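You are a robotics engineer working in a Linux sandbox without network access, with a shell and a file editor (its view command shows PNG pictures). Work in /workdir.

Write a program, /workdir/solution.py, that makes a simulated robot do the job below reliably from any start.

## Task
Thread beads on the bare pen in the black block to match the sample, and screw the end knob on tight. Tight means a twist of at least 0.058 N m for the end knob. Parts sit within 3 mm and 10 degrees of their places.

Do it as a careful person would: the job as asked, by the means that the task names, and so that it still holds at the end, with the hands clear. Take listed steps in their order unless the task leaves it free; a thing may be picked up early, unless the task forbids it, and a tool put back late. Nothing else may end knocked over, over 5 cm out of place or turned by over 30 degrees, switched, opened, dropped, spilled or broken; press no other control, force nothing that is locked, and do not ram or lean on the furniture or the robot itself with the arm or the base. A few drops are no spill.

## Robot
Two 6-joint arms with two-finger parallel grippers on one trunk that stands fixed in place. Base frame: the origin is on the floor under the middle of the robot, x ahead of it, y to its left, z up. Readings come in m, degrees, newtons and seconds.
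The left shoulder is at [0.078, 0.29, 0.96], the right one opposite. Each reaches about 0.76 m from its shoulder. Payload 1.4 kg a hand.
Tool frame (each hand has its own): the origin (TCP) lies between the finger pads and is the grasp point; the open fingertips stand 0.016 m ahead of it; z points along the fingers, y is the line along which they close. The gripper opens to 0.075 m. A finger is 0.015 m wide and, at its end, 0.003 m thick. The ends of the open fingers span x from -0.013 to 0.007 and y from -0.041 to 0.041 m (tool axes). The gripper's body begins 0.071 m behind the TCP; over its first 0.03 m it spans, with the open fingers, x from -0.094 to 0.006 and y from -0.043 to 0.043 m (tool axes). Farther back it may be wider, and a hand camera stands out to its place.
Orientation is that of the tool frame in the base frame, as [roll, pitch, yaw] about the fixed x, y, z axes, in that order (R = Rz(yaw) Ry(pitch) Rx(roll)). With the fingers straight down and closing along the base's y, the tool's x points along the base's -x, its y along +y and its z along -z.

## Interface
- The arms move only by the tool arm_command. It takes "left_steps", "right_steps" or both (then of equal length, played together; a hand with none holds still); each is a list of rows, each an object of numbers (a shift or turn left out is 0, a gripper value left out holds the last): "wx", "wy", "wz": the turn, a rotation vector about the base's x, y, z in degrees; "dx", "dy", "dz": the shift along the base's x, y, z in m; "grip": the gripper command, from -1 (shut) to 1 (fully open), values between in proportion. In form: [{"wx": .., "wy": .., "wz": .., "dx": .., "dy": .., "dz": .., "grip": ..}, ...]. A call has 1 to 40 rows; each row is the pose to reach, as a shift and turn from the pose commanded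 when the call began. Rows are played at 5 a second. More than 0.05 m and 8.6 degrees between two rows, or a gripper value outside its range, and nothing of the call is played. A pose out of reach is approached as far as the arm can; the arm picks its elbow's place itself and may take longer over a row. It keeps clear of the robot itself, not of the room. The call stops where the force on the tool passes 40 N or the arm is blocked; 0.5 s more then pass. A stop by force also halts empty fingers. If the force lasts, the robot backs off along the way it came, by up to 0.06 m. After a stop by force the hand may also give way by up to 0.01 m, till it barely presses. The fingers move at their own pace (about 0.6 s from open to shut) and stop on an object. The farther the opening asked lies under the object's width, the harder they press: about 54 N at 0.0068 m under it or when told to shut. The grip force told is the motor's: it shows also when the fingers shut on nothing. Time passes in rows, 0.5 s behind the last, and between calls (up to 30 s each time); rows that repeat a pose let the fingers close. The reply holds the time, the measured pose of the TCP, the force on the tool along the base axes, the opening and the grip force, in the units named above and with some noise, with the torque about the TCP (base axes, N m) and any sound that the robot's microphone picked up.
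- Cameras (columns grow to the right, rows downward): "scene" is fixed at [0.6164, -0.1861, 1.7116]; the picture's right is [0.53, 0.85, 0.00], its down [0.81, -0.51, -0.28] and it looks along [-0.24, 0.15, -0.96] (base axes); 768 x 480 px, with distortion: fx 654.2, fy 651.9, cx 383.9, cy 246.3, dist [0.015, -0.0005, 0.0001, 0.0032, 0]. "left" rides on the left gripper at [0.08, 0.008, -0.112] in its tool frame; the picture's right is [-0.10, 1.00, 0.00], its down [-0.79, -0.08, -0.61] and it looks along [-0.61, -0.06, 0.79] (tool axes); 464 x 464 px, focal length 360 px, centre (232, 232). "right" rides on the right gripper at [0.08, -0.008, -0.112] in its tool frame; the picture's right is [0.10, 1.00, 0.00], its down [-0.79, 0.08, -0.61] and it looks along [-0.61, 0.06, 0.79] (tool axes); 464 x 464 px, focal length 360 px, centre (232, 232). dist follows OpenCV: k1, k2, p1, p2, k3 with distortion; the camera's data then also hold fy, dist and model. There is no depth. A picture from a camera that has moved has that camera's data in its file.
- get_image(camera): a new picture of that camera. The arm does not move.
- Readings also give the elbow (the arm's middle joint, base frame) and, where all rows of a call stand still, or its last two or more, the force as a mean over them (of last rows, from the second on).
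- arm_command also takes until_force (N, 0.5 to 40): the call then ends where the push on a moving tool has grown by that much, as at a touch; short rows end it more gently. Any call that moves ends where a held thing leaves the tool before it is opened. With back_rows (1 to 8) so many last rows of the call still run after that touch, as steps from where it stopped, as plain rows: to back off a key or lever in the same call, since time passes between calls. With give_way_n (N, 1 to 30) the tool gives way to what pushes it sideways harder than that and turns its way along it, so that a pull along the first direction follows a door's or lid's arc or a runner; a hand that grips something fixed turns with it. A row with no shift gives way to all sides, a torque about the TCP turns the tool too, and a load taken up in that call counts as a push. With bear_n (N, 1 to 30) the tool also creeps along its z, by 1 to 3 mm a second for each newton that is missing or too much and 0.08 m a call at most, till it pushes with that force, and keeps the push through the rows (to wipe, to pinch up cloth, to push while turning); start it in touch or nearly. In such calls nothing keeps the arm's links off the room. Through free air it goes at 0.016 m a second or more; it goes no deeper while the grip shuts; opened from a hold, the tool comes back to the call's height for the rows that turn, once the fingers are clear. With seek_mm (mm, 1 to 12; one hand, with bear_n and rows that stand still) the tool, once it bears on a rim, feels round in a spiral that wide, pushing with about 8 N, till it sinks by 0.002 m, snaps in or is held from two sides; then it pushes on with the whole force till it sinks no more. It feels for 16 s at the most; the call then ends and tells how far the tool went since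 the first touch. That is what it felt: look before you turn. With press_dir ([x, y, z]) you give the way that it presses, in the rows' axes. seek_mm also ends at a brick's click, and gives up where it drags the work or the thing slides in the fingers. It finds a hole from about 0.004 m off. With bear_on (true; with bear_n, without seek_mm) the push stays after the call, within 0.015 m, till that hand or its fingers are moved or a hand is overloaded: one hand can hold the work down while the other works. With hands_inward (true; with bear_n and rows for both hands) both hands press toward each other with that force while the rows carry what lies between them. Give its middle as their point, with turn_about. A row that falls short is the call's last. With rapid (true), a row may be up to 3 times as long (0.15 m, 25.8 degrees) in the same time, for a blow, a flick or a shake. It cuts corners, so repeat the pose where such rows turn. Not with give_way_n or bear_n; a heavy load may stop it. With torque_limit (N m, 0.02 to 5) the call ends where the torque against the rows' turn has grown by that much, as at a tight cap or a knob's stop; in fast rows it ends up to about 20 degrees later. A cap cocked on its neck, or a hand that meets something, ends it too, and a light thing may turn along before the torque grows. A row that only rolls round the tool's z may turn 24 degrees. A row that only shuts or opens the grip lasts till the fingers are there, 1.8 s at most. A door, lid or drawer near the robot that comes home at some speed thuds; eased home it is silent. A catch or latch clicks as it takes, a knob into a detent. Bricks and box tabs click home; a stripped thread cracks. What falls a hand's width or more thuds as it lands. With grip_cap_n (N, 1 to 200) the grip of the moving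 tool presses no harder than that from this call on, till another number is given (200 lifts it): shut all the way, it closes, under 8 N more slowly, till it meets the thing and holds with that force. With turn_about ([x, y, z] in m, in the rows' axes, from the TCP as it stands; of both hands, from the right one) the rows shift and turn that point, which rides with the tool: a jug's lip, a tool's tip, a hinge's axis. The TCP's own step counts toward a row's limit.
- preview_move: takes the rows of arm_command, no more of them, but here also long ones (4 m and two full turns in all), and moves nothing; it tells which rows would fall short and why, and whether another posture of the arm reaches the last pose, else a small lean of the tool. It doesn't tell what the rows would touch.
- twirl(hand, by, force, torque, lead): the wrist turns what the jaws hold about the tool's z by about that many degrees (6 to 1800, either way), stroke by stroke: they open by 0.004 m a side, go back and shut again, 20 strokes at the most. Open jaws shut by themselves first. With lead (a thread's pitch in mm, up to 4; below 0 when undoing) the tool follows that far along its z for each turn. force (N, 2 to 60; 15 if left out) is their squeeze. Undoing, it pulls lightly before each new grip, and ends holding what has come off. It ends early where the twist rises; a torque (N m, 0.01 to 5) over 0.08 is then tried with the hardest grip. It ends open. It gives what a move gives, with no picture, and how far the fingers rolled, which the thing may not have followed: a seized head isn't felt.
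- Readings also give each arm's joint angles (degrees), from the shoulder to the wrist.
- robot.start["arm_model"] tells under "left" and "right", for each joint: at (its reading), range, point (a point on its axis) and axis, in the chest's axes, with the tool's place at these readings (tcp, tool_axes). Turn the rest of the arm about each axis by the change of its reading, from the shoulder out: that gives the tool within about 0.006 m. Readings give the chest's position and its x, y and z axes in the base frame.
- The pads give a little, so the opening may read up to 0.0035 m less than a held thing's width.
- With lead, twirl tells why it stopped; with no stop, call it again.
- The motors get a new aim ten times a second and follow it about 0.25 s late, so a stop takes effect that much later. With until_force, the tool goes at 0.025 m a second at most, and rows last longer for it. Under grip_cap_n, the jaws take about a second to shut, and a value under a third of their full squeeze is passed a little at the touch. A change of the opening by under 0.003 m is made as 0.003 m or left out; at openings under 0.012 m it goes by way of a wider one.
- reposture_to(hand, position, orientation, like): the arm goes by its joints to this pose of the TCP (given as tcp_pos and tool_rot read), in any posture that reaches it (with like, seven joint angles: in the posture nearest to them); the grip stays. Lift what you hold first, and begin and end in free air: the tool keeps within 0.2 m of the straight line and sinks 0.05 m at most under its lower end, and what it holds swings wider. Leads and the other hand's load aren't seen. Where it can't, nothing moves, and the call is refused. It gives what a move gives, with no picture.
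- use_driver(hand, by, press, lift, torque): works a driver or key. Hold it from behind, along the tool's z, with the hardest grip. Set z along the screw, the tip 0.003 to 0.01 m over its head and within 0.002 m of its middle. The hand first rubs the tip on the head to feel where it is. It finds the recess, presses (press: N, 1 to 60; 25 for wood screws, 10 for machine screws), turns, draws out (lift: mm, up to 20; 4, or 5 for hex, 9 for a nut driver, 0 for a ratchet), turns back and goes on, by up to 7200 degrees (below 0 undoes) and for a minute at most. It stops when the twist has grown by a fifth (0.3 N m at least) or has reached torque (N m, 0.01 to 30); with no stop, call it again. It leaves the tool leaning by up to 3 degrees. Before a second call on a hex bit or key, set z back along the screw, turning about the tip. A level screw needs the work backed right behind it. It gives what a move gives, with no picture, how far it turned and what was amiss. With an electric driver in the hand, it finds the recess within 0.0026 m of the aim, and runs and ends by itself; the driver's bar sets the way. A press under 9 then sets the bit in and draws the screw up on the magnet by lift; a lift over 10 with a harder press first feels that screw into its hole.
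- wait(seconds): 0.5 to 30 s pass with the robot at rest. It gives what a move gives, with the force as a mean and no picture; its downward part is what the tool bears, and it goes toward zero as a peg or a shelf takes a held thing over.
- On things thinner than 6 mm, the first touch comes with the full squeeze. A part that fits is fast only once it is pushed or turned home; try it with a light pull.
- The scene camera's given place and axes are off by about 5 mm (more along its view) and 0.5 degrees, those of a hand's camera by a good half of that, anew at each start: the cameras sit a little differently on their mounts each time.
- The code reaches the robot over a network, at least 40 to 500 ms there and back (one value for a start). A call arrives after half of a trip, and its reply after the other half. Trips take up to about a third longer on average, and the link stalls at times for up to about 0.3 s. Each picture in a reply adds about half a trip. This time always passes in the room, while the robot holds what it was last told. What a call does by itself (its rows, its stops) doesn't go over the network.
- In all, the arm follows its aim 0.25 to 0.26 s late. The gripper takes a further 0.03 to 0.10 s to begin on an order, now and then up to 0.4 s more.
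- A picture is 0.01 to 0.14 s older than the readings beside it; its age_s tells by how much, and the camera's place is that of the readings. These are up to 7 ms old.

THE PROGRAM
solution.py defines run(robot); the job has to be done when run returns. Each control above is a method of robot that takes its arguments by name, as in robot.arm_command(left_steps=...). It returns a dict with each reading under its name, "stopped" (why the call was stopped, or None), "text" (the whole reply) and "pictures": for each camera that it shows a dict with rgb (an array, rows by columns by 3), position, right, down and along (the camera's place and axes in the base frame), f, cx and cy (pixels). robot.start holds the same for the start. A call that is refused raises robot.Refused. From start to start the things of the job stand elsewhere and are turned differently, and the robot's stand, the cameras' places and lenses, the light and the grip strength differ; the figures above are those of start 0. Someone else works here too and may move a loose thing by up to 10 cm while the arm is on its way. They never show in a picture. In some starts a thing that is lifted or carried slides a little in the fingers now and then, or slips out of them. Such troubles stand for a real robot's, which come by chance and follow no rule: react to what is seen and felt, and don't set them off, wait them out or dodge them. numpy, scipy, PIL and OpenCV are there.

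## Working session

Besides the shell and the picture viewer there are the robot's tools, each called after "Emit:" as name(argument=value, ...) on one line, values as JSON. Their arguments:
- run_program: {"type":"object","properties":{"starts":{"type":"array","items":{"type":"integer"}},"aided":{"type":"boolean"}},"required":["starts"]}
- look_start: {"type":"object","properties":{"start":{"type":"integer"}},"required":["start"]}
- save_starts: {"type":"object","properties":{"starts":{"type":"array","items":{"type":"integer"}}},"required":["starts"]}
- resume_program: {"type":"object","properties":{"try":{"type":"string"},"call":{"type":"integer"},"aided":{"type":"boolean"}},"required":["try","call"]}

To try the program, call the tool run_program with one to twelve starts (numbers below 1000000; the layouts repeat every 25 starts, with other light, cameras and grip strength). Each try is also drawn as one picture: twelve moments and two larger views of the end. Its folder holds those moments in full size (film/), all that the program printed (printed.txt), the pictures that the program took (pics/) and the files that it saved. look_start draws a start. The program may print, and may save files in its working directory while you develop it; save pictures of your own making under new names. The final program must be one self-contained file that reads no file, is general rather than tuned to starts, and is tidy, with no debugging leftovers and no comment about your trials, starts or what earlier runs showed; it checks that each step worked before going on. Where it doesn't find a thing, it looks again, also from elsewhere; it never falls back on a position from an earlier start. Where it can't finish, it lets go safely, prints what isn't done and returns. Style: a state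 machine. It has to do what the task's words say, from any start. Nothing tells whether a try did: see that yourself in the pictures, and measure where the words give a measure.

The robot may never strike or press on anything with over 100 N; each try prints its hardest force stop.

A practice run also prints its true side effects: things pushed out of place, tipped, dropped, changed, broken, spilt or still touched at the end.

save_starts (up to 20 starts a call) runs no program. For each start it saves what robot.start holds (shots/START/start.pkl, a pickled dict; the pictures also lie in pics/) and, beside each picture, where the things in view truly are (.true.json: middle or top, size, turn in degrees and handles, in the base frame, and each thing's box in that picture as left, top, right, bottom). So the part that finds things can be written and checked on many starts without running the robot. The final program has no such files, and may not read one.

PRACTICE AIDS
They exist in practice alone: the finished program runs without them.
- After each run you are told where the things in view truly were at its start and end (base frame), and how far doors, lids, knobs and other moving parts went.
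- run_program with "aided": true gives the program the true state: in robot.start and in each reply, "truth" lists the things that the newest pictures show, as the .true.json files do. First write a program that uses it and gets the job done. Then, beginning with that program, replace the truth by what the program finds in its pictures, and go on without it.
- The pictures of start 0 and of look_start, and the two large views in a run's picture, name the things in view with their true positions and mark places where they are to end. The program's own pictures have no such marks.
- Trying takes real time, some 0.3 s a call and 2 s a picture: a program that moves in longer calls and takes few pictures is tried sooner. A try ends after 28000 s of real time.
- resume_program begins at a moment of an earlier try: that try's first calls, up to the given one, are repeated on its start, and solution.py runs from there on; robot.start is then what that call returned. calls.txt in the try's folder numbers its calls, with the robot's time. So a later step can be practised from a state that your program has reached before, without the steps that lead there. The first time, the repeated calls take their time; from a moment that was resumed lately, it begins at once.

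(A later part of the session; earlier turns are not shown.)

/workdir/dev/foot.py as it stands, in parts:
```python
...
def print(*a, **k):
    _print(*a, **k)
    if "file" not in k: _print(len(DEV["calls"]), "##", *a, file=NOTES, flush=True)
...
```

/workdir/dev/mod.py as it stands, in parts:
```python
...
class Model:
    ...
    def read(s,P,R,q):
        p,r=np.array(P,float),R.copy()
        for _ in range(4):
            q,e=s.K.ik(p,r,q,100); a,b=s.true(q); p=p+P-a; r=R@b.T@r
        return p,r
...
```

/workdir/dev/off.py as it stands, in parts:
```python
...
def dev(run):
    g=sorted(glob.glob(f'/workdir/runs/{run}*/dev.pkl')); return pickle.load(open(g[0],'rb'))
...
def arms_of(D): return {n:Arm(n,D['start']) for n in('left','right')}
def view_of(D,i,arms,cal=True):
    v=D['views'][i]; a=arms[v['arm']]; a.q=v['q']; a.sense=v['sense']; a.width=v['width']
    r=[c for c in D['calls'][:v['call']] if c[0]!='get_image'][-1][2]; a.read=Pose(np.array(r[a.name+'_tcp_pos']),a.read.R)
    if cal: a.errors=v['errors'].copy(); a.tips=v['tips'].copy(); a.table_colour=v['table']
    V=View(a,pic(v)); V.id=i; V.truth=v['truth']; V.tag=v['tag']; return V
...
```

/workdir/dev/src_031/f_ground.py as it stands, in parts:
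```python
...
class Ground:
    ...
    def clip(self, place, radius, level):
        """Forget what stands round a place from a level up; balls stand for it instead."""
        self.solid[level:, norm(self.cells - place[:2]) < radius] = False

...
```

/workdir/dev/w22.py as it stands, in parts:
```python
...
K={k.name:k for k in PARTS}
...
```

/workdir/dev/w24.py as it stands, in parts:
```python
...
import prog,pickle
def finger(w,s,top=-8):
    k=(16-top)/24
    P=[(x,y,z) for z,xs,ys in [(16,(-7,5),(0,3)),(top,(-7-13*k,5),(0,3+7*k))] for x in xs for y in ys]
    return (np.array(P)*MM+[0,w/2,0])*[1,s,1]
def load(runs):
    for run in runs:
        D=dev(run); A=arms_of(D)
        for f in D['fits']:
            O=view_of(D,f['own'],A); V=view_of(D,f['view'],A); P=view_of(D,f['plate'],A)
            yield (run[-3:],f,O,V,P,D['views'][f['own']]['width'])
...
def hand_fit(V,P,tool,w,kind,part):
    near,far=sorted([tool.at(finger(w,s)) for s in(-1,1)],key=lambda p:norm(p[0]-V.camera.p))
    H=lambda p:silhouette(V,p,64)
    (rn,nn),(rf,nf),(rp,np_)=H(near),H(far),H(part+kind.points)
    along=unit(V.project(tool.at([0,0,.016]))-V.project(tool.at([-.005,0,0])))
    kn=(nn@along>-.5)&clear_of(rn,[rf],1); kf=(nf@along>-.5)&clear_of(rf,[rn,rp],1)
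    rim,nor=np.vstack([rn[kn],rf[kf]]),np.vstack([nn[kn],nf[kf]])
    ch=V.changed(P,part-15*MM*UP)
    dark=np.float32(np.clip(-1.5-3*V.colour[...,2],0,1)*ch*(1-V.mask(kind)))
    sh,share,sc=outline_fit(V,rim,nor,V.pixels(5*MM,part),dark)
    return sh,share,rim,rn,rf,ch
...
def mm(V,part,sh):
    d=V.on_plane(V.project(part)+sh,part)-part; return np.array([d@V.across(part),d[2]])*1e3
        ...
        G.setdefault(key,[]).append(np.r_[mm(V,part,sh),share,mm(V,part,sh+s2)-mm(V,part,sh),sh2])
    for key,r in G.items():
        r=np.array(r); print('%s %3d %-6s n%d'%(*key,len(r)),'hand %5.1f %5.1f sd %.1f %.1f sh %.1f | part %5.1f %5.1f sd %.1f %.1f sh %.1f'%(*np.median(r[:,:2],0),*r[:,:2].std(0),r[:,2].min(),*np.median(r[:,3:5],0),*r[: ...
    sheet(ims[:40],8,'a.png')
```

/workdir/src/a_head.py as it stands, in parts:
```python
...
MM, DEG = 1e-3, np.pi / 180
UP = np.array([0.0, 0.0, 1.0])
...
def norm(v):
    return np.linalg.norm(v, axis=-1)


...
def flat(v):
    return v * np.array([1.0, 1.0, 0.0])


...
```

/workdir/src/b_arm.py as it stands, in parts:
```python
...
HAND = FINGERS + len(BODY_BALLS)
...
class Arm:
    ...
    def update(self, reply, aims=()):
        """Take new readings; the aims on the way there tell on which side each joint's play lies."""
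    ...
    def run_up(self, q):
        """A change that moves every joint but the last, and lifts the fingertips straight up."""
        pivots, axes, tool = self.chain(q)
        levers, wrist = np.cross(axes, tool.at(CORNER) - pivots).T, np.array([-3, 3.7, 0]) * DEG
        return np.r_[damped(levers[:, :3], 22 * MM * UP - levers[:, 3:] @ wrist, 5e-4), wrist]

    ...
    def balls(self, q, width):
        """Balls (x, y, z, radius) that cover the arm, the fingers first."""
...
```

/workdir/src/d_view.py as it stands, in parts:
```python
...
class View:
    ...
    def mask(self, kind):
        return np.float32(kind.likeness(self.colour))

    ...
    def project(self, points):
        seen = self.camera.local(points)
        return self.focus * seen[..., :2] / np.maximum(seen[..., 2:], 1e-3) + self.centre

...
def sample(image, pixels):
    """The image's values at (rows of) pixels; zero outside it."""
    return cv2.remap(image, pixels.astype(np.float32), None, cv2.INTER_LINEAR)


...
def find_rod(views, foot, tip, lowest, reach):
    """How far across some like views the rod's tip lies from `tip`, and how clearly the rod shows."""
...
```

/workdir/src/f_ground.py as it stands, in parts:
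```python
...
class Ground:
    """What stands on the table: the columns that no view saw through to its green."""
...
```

```bash
cd /workdir/dev; python - <<'E'
s=open('w24.py').read()
i=s.index('def finger('); j=s.index('def load')
s=s[:i]+'''def finger(w,s):
    P=[(x,y,z) for z,xs,ys in [(16.5,(-6,5.5),(0,2)),(-4,(-21,2.5),(0,8.5))] for x in xs for y in ys]
    return (np.array(P)*MM+[0,w/2,0])*[1,s,1]
'''+s[j:]
s=s.replace("dark=np.float32(np.clip(-1.5-3*V.colour[...,2],0,1)*ch*(1-V.mask(kind)))","""face=sample(V.colour,V.project(near.mean(0)+(near-near.mean(0))*.3)[None])[0]; face=np.median(face,0)
    dark=np.float32(np.clip((face[2]+.45-V.colour[...,2])/.25,0,1)*np.clip(3-norm(V.colour[...,:2]-face[:2])/.1,0,1)*ch)""")
s=s.replace("for key,r in G.items():","for key,r in G.items():\n        if key[2] in('purple','teal','pink') and key[0] not in('108','110'): continue")
open('w24.py','w').write(s)
E
python w24.py 032_start101 032_start103 032_start108 032_start110 032_start112 032_start120 032_start123
```

```text
101  30 gold   n2 hand  -0.5  -1.0 sd 0.4 0.0 sh 1.0 | part  -0.3  -0.5 sd 0.0 0.0 sh 0.9
101  48 white  n7 hand  -0.0  -1.0 sd 0.1 0.1 sh 0.9 | part   0.5  -0.9 sd 0.2 0.1 sh 0.7
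101  82 gold   n4 hand  -0.0  -1.0 sd 0.2 0.2 sh 0.9 | part   0.2  -0.7 sd 0.0 0.1 sh 0.9
101  94 knob   n2 hand  -0.7  -1.4 sd 0.0 0.0 sh 0.9 | part  -0.7   0.3 sd 0.0 0.1 sh 0.8
103  38 gold   n2 hand   1.5   1.4 sd 0.3 0.0 sh 0.9 | part   0.6   0.1 sd 0.0 0.1 sh 0.8
103  54 white  n2 hand   0.9   1.5 sd 0.3 0.4 sh 0.9 | part   1.7   1.5 sd 0.6 0.8 sh 0.4
103  59 white  n6 hand   1.3   1.6 sd 0.2 0.1 sh 0.9 | part   1.2   1.1 sd 0.3 0.4 sh 0.5
103  72 white  n4 hand   1.1   1.7 sd 0.2 0.1 sh 0.9 | part   0.7   0.6 sd 0.3 0.6 sh 0.6
103 104 white  n2 hand   1.5   1.5 sd 0.0 0.0 sh 0.9 | part   0.5   0.8 sd 0.3 0.4 sh 0.5
103 132 gold   n7 hand  -1.0   0.9 sd 0.6 0.3 sh 0.8 | part   0.4  -0.6 sd 0.1 0.1 sh 0.7
103 147 gold   n7 hand  -0.6   0.7 sd 0.5 0.5 sh 0.8 | part   0.4  -0.9 sd 0.1 0.1 sh 0.7
103 162 gold   n7 hand  -0.7   0.9 sd 0.7 0.4 sh 0.8 | part   0.6  -1.3 sd 0.1 0.1 sh 0.7
103 189 gold   n3 hand   1.3   1.1 sd 0.1 0.2 sh 0.9 | part   0.9  -0.2 sd 0.1 0.1 sh 0.9
103 199 knob   n5 hand   1.2   1.3 sd 0.2 0.2 sh 1.0 | part   1.0   1.0 sd 0.1 0.1 sh 0.9
103 211 knob   n5 hand   1.1   1.6 sd 0.3 0.2 sh 0.9 | part   0.7   0.8 sd 0.1 0.2 sh 0.9
108  30 gold   n3 hand  -0.1   1.5 sd 0.3 0.0 sh 1.0 | part   0.6  -1.2 sd 0.1 0.1 sh 0.8
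108  40 purple n3 hand  -0.0   1.5 sd 0.1 0.2 sh 0.9 | part   0.5  -0.6 sd 0.1 0.1 sh 1.0
110  30 gold   n7 hand  -0.7   0.6 sd 0.4 0.4 sh 0.9 | part  -2.0   0.7 sd 0.1 0.1 sh 0.8
110  45 gold   n7 hand  -0.2   1.1 sd 0.3 0.5 sh 0.9 | part  -1.8   0.8 sd 0.1 0.1 sh 0.7
110  60 gold   n7 hand  -0.5   0.7 sd 0.4 0.5 sh 0.8 | part  -1.6   0.6 sd 0.1 0.1 sh 0.7
110  87 gold   n1 hand   1.3   0.4 sd 0.0 0.0 sh 0.8 | part  -0.4  -0.6 sd 0.0 0.0 sh 0.8
110  93 purple n7 hand  -0.5   0.9 sd 0.4 0.6 sh 0.9 | part   0.2   0.2 sd 0.1 0.1 sh 0.8
110 108 purple n2 hand  -1.0   0.9 sd 0.0 0.0 sh 0.9 | part   0.2  -0.1 sd 0.1 0.1 sh 0.9
110 116 white  n3 hand  -0.6   1.3 sd 0.2 0.5 sh 0.9 | part   0.1  -0.3 sd 0.1 0.1 sh 0.8
110 123 white  n3 hand  -0.9   1.2 sd 0.2 0.6 sh 0.9 | part   0.2  -0.4 sd 0.0 0.1 sh 0.8
110 133 pink   n4 hand  -0.5   0.8 sd 0.3 0.4 sh 0.8 | part  -0.0  -0.0 sd 0.1 0.1 sh 1.0
110 142 pink   n4 hand  -0.9   1.2 sd 0.3 0.5 sh 0.8 | part  -0.2  -0.2 sd 0.1 0.1 sh 1.0
110 151 pink   n7 hand  -0.3   1.4 sd 0.3 0.4 sh 0.9 | part  -0.0  -0.3 sd 0.1 0.1 sh 0.9
110 178 pink   n3 hand   1.1   0.1 sd 0.1 0.3 sh 0.8 | part   0.1  -0.5 sd 0.2 0.1 sh 0.9
110 188 teal   n2 hand  -1.0   1.0 sd 0.2 0.0 sh 0.9 | part  -0.1  -0.5 sd 0.1 0.0 sh 0.9
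112  30 gold   n2 hand  -0.2   0.3 sd 0.1 0.2 sh 1.0 | part  -0.3  -0.6 sd 0.1 0.0 sh 0.9
112  46 white  n7 hand   0.2   0.2 sd 0.3 0.1 sh 0.9 | part   0.2   0.4 sd 0.1 0.1 sh 0.5
112  91 gold   n7 hand   4.2   3.7 sd 0.4 0.5 sh 0.7 | part   0.7   3.0 sd 0.2 0.2 sh 0.7
112 106 gold   n7 hand   5.3   3.3 sd 0.9 0.4 sh 0.7 | part   0.8   3.1 sd 0.3 0.2 sh 0.7
112 132 gold   n2 hand  -0.2   0.0 sd 0.1 0.1 sh 1.0 | part   0.3  -0.9 sd 0.1 0.1 sh 0.8
112 140 knob   n2 hand  -0.3   0.0 sd 0.0 0.1 sh 1.0 | part  -0.2  -0.3 sd 0.1 0.0 sh 0.9
120  30 gold   n2 hand   0.3   1.6 sd 0.0 0.0 sh 0.9 | part   0.2  -0.4 sd 0.0 0.1 sh 0.8
120  46 white  n5 hand   0.1   1.3 sd 0.1 0.2 sh 0.9 | part  -0.2  -0.6 sd 0.1 0.1 sh 0.7
120  80 gold   n2 hand   0.2   1.4 sd 0.1 0.1 sh 0.9 | part  -0.1  -1.2 sd 0.0 0.1 sh 0.9
120  88 knob   n3 hand  -0.1   1.1 sd 0.2 0.3 sh 0.9 | part  -1.5  -0.9 sd 0.2 0.1 sh 0.8
123  30 gold   n2 hand   0.1   0.8 sd 0.1 0.2 sh 0.9 | part  -0.2  -0.8 sd 0.2 0.1 sh 0.8
123  46 white  n2 hand   0.2   0.6 sd 0.1 0.2 sh 0.9 | part   0.8   0.1 sd 0.1 0.1 sh 0.3
123  74 gold   n3 hand  -0.1   0.5 sd 0.4 0.3 sh 0.9 | part   0.1   0.3 sd 0.1 0.1 sh 0.8
123  84 knob   n3 hand  -1.7  -0.6 sd 0.3 0.2 sh 0.9 | part  -1.4   1.7 sd 0.1 0.2 sh 0.7
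```

```bash
cd /workdir/dev; cat > w26.py <<'E'
from off import *
import sys
D=dev(sys.argv[1]); A=arms_of(D); lo,hi=int(sys.argv[2]),int(sys.argv[3])
from w24 import *
for f in D['fits']:
    if lo<=f['view']<=hi:
        O=view_of(D,f['own'],A); a=O.arm; v=D['views'][f['own']]
        r,c=find_rod([O],flat(f['tip'])+.746*UP,f['tip'],f['seat']+.002,.009)
        V=view_of(D,f['view'],A); P=view_of(D,f['plate'],A); r2,c2=find_rod([P,V],flat(f['tip'])+.746*UP,f['tip'],f['seat']+.002,.009)
        sh=hand_fit(V,P,O.tool,v['width'],K[f['kind']],f['part'])[0]
        print(f['own'],a.name[0],'q',O.q/DEG,'runup',a.run_up(O.q)/DEG,'sense',O.sense,'rod %.1f | %.1f'%(r*1e3,r2*1e3),'hand',mm(V,f['part'],sh))
E
python w26.py 032_start110 30 44;python w26.py 032_start110 93 107; python w26.py 032_start103 132 146;  python w26.py 032_start101 48 62
```

```text
31 r q [ 25.68  43.12  67.57  26.48  63.36 -22.07] runup [ 1.09 -4.43  3.83 -3.    3.7   0.  ] sense [-0.62  1.   -1.    1.   -1.   -0.68] rod -0.3 | -0.4 hand [-0.82  0.41]
33 r q [ 25.54  43.85  65.52  27.49  63.27 -22.11] runup [ 1.08 -4.42  3.85 -3.    3.7   0.  ] sense [-1.    1.   -1.    1.   -1.   -0.89] rod 0.4 | -0.3 hand [-0.66  0.6 ]
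35 r q [ 25.75  43.4   67.07  26.04  63.53 -22.09] runup [ 1.08 -4.4   3.82 -3.    3.7   0.  ] sense [-0.49  1.   -1.    0.1  -1.   -0.61] rod -0.4 | -0.3 hand [-0.83  0.62]
37 r q [ 25.76  43.87  66.01  27.04  63.41 -22.12] runup [ 1.08 -4.43  3.86 -3.    3.7   0.  ] sense [-0.09  1.   -1.    1.   -1.   -0.63] rod -1.1 | -0.3 hand [-0.96  0.43]
39 r q [ 25.64  44.34  65.16  27.78  63.4  -22.2 ] runup [ 1.08 -4.45  3.9  -3.    3.7   0.  ] sense [-0.08  1.   -1.    1.   -1.   -0.47] rod -0.9 | -0.2 hand [-0.49  0.14]
41 r q [ 25.53  43.52  66.75  26.44  63.37 -22.19] runup [ 1.08 -4.41  3.84 -3.    3.7   0.  ] sense [-0.75  1.   -1.   -0.11 -1.   -0.37] rod 0.2 | -0.1 hand [-0.37  0.82]
43 r q [ 25.55  43.86  66.16  27.19  63.3  -22.24] runup [ 1.08 -4.44  3.87 -3.    3.7   0.  ] sense [-0.92  1.   -1.    1.   -1.   -0.69] rod 0.7 | 0.4 hand [0.27 1.41]
94 r q [ 26.02  44.94  61.88  32.95  65.27 -23.04] runup [ 1.1  -4.49  3.95 -3.    3.7   0.  ] sense [-1.  1. -1.  1. -1. -1.] rod 3.9 | -2.1 hand [-0.89  1.33]
96 r q [ 26.64  44.33  63.01  31.68  65.61 -22.67] runup [ 1.1  -4.45  3.89 -3.    3.7   0.  ] sense [ 0.37  1.   -1.    0.75 -1.    0.76] rod 1.7 | -2.1 hand [-1.28 -0.11]
98 r q [ 26.22  44.93  62.31  32.31  65.48 -22.88] runup [ 1.1  -4.48  3.94 -3.    3.7   0.  ] sense [-1.    1.   -1.    1.   -1.   -0.47] rod 4.0 | -1.9 hand [-0.51  0.99]
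100 r q [ 26.55  44.52  62.81  32.    65.65 -22.57] runup [ 1.1  -4.46  3.91 -3.    3.7   0.  ] sense [-0.5   1.   -1.    1.   -1.    0.79] rod 3.0 | -1.8 hand [-0.53  0.99]
102 r q [ 26.31  44.34  62.74  31.88  65.74 -22.81] runup [ 1.1  -4.44  3.88 -3.    3.7   0.  ] sense [-0.82  1.   -1.   -0.31 -0.02 -0.6 ] rod 4.2 | -1.8 hand [-0.22  0.91]
104 r q [ 26.75  44.39  63.24  31.64  65.8  -22.69] runup [ 1.1  -4.46  3.9  -3.    3.7   0.  ] sense [ 0.46  1.   -1.    1.   -1.    0.1 ] rod 1.5 | -1.8 hand [-0.96 -0.28]
106 r q [ 26.36  45.24  61.95  32.67  65.54 -22.76] runup [ 1.1  -4.5   3.97 -3.    3.7   0.  ] sense [-0.59  1.   -1.    1.   -1.   -0.31] rod 3.3 | -1.6 hand [-0.34  0.51]
133 r q [40.28 46.86 63.76 17.67 81.2  -8.82] runup [ 1.06 -3.65  3.44 -3.    3.7   0.  ] sense [ 0.6   1.   -1.    1.   -0.94 -0.48] rod 0.9 | -3.7 hand [-1.89  0.88]
135 r q [40.13 46.54 65.42 16.54 81.1  -8.89] runup [ 1.06 -3.66  3.44 -3.    3.7   0.  ] sense [ 0.42  1.   -1.    1.   -1.   -0.27] rod 1.4 | -3.8 hand [-1.73  1.07]
137 r q [39.88 46.42 65.24 16.71 80.59 -9.09] runup [ 1.06 -3.67  3.44 -3.    3.7   0.  ] sense [-1.  1. -1.  1. -1. -1.] rod 3.7 | -3.6 hand [-0.09  1.22]
139 r q [40.11 46.14 65.52 16.23 81.11 -8.85] runup [ 1.06 -3.62  3.39 -3.    3.7   0.  ] sense [ 0.22  1.   -1.    1.   -1.    0.47] rod 1.9 | -3.7 hand [-1.03  0.43]
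141 r q [40.38 46.3  64.76 16.81 81.23 -8.75] runup [ 1.06 -3.62  3.39 -3.    3.7   0.  ] sense [-0.44  0.73 -1.    0.14 -1.    0.81] rod 0.6 | -3.1 hand [-0.71  0.64]
143 r q [40.23 46.74 64.15 17.44 80.86 -8.86] runup [ 1.06 -3.66  3.45 -3.    3.7   0.  ] sense [-0.36  1.   -1.    1.   -1.    0.11] rod 0.8 | -3.2 hand [-1.19  0.27]
145 r q [40.06 46.39 64.6  17.35 80.83 -8.97] runup [ 1.06 -3.66  3.43 -3.    3.7   0.  ] sense [-1.   1.  -1.   1.  -1.  -0.5] rod 2.7 | -3.1 hand [-0.23  1.03]
49 r q [ 26.93  35.15  75.59  36.59  76.97 -19.09] runup [ 1.29 -4.58  3.6  -3.    3.7   0.  ] sense [-1.  1. -1.  1. -1. -1.] rod 1.5 | -3.2 hand [ 0.1 -0.9]
51 r q [ 27.14  34.48  76.63  36.23  77.24 -19.01] runup [ 1.29 -4.58  3.57 -3.    3.7   0.  ] sense [-1.    1.   -1.    1.   -1.   -0.51] rod 1.0 | -3.2 hand [-0.21 -0.75]
53 r q [ 26.92  34.65  76.2   36.53  76.82 -19.03] runup [ 1.29 -4.59  3.58 -3.    3.7   0.  ] sense [-1.    1.   -1.    1.   -1.   -0.61] rod 1.3 | -3.1 hand [ 0.12 -1.02]
55 r q [ 26.9   34.45  76.47  36.34  76.87 -19.02] runup [ 1.29 -4.58  3.57 -3.    3.7   0.  ] sense [-1.    1.   -1.    1.   -1.   -0.53] rod 1.2 | -3.1 hand [-0.05 -0.94]
57 r q [ 27.    34.26  76.93  36.26  77.26 -19.06] runup [ 1.3  -4.59  3.57 -3.    3.7   0.  ] sense [-0.73  1.   -1.    1.   -0.48 -0.46] rod 1.1 | -3.1 hand [-0.07 -1.06]
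59 r q [ 26.78  34.21  77.33  36.    76.69 -19.18] runup [ 1.3  -4.61  3.58 -3.    3.7   0.  ] sense [-1.  1. -1.  1. -1. -1.] rod 1.3 | -3.1 hand [-0.07 -1.24]
61 r q [ 26.93  34.43  76.68  36.28  77.09 -19.11] runup [ 1.29 -4.59  3.57 -3.    3.7   0.  ] sense [-1.   1.  -1.   1.  -1.  -0.6] rod 1.1 | -3.2 hand [ 0.11 -1.01]
```

```bash
cd /workdir/dev; cat w21.py; cat > w27.py <<'E'
from off import *
import sys,glob
for fn in sorted(glob.glob('/workdir/runs/0[23]*/dev.pkl')):
    D=pickle.load(open(fn,'rb')); 
    hits=[(i,c) for i,c in enumerate(D['calls']) if "robot's body" in c[2]['text'] or 'out of reach' in c[2]['text']]
    if not hits: continue
    A=arms_of(D); last=-9
    for i,c in hits:
        if i-last<8: continue
        last=i
        n='left' if 'left hand out' in c[2]['text'] else 'right'; a=A[n]; a.update(c[2])
        out=[]
        for e in (np.zeros(20),[v for v in D['views'] if v['arm']==n][-1]['errors']):
            a.errors=e; b=a.balls(a.q,a.width); T=Ground.TRUNK+e[12:15]*[1,0,1]
            o=np.maximum(np.c_[b[:,0],abs(b[:,1]),b[:,2]]-T[:,None],0); r=(norm(o)-b[:,3])[:,:HAND+8]
            k=np.unravel_index(r.argmin(),r.shape); out.append('%.0f %s %s'%(r.min()*1e3,[int(x) for x in k],b[k[1]]*1e3))
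        print(fn.split('/')[-2],i,n,out,[l for l in c[2]['text'].split('\n') if 'out of reach' in l][0][55:130])
E
python w27.py | tail -20
```

```text
from off import *
from w20 import survey_views
import sys
class R: Refused=Exception
def job(run):
    D=dev(run); A=arms_of(D); V=survey_views(D,A); R.start=D['start']; j=Job(R); j.rig.arms[:]=[A['left'],A['right']]
    for a in j.arms: find_fingertips(a,[v for v in V if v.arm is a])
    for v in V: v.place()
    calibrate(j.arms,V); j.views=V; j.update_things(V); j.order=[BEADS[i] for i in (0,1,2,3,4,0)]+[KNOB]
    return D,j
def ground(j,S=2):
    g=j.ground; im=np.zeros((*g.SIZE,3),np.uint8); im[g.room_mask>0]=(40,40,60); im[g.top>0]=(60,110,60)
    for l,c in zip(g.solid,[(200,170,100),(230,120,0),(255,0,0),(255,0,255),(120,0,255),(0,200,255),(255,255,255)]): im[l]=c
    im=cv2.resize(im,None,fx=S,fy=S,interpolation=0)
    for t in j.things: cv2.circle(im,tuple(np.int32((t.place[:2]-g.ORIGIN)/g.CELL*S+S/2)[::-1]),4,(255,255,0),1)
    return im[40*S:270*S,75*S:375*S][::-1,::-1].copy()
if __name__=='__main__':
    ims=[]
    for run in sys.argv[1:]:
        D,j=job(run); ims.append(lab(ground(j),run))
        print(run,'spots',len(list(j.free_spots())),' '.join('%s(%.0f,%.0f)%s:%d'%(t.kind.name,*t.place[:2]*1e3,'*'*int(t.raised),len(list(j.grasps(t)))) for t in j.things))
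    sheet(ims,3,'a.png')
030_start103 218 left ['-19 [1, 33] [  79.55  156.67 1233.6    40.  ]', '-29 [1, 33] [  74.4   153.26 1224.69   40.  ]'] n: row 36 (row 36: the arm would meet the robot's body; short by 0.009 m an
032_start108 179 left ['13 [0, 19] [ 189.3  -199.83  841.02   14.  ]', '13 [0, 23] [ 192.98 -204.36  884.76   28.  ]'] n: row 6 (row 6: the arm would meet the robot's body; short by 0.003 m and 
032_start108 211 left ['14 [0, 19] [ 189.81 -198.82  840.26   14.  ]', '13 [0, 23] [ 193.55 -203.42  883.96   28.  ]'] n: row 6 (row 6: the arm would meet the robot's body; short by 0.003 m and 
032_start108 246 left ['13 [0, 23] [ 200.83 -198.27  876.93   28.  ]', '12 [0, 23] [ 197.74 -203.66  872.03   28.  ]'] n: row 5 (row 5: the arm would meet the robot's body; short by 0.005 m and 
032_start108 313 left ['14 [0, 19] [ 189.73 -199.19  839.97   14.  ]', '13 [0, 23] [ 193.54 -203.45  883.71   28.  ]'] n: row 7 (row 7: the arm would meet the robot's body; short by 0.006 m and 
032_start108 349 left ['14 [0, 19] [ 189.73 -198.17  840.8    14.  ]', '13 [0, 23] [ 193.21 -202.5   884.59   28.  ]'] n: row 6 (row 6: the arm would meet the robot's body; short by 0.003 m and 
032_start108 407 left ['13 [0, 19] [ 189.03 -200.23  841.45   14.  ]', '13 [0, 23] [ 192.9  -204.88  885.1    28.  ]'] n: row 6 (row 6: the arm would meet the robot's body; short by 0.004 m and 
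032_start112 231 left ['24 [0, 11] [ 188.11 -384.82  867.08    2.  ]', '14 [0, 15] [ 190.92 -358.24  863.09    5.  ]'] n: row 40 (row 40: the arm would meet the robot's body; short by 0.009 m an
```

```bash
cd /workdir/dev; python - <<'E'
from off import *
D=dev('032_start103')
for i in range(15,23):
    fn,k,r=D['calls'][i]
    if fn=='get_image': continue
    n='left' if 'left_steps' in k or k.get('hand')=='left' else 'right'
    print(i+1,fn,n,len(k.get(n+'_steps',[])),r[n+'_tcp_pos'],r[n+'_joint angles'],r[n+'_contact_force'],r['clock'])
    if i==19: print(r['text'][-700:]); print(k[n+'_steps'][-1])
E
```

```text
16 arm_command left 9 [0.3097, 0.3095, 0.9838] [-2.3, -4.2, 0.0, 106.9, 67.7, 90.4, 2.0] [-1.9, 0.1, -1.1] 36.1
18 arm_command left 14 [0.3873, 0.3771, 0.9885] [-14.2, 5.0, 0.0, 97.3, 58.4, 82.6, -21.2] [-1.8, -1.3, -0.8] 39.9
20 arm_command left 38 [0.5682, 0.2911, 0.9969] [0.7, 50.4, 0.0, 28.3, 78.1, 84.4, -18.1] [-10.2, 0.5, -6.5] 48.6
6.43]
left_ft_torque: [-0.05, -0.75, -0.01]
left_gripper_width: 0.075
left_grasp_force: 0.0
left_joint angles: [0.7, 50.4, 0.0, 28.3, 78.1, 84.4, -18.1]
left_elbow: [0.2839, 0.2969, 1.128]
right_tcp_pos: [0.4282, -0.2993, 1.315]
right_tool_rot: [179.2, 70.8, 179.5]
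right_contact_force: [-1.9, -0.7, -5.0]
right_mean force: [-1.88, -0.73, -4.12]
right_ft_torque: [-0.01, 0.04, -0.03]
right_gripper_width: 0.075
right_grasp_force: 0.1
right_joint angles: [-0.1, -0.3, 0.0, 47.1, 62.5, 89.5, 0.1]
right_elbow: [0.078, -0.2999, 1.2241]
left joints allow a turn about the tool's z of: [100.0, -140.0]
chest position: [0.0001, -0.0001, 0.96]
chest axes: [[1.0, 0.0, 0.0], [0.0, 1.0, 0.0], [0.0, 0.0, 1.0]]
{'dx': 0.1512428634481181, 'dy': -0.08904109949093358, 'dz': 0.0009459421457773676, 'wx': 1.0282025614092127, 'wy': 3.6080011612124485, 'wz': -11.178263155213703, 'grip': 1.0}
21 reposture_to left 0 [0.5755, 0.291, 0.9985] [0.8, 51.2, 0.0, 26.9, 77.2, 84.5, -18.1] [-7.4, 0.4, -4.8] 49.5
22 arm_command left 3 [0.5753, 0.2914, 0.9983] [0.7, 51.1, 0.0, 27.0, 77.2, 84.4, -18.1] [-4.9, 0.7, -3.0] 50.8
23 reposture_to right 0 [0.428, -0.3003, 1.3151] [-0.3, -0.3, 0.0, 47.0, 62.5, 89.5, 0.1] [-2.1, 0.6, -3.9] 51.7
```

```bash
cd /workdir/runs; grep -l "do not hold\|thud" */notes.txt */printed.txt 2>/dev/null | cut -d/ -f1 | sort -u | while read d; do echo $d; grep -h "do not hold\|thud" $d/printed.txt | cut -c1-150 | head -4; done; ls | wc -l; grep -c "is on the rod" */printed.txt | awk -F: '{s+=$2} END {print s}'; grep -h "no longer where" */printed.txt | wc -l
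```

```text
027_start106
  !! 301 None ['heard: thud']
029_start106
  !! 324 None ['heard: thud']
screw: the fingers do not hold the knob
031_start101
pick: the fingers do not hold the gold
pick: the fingers do not hold the gold
pick: the fingers do not hold the gold
032_start101
  !! 327 None ['heard: thud']
60
118
48
```

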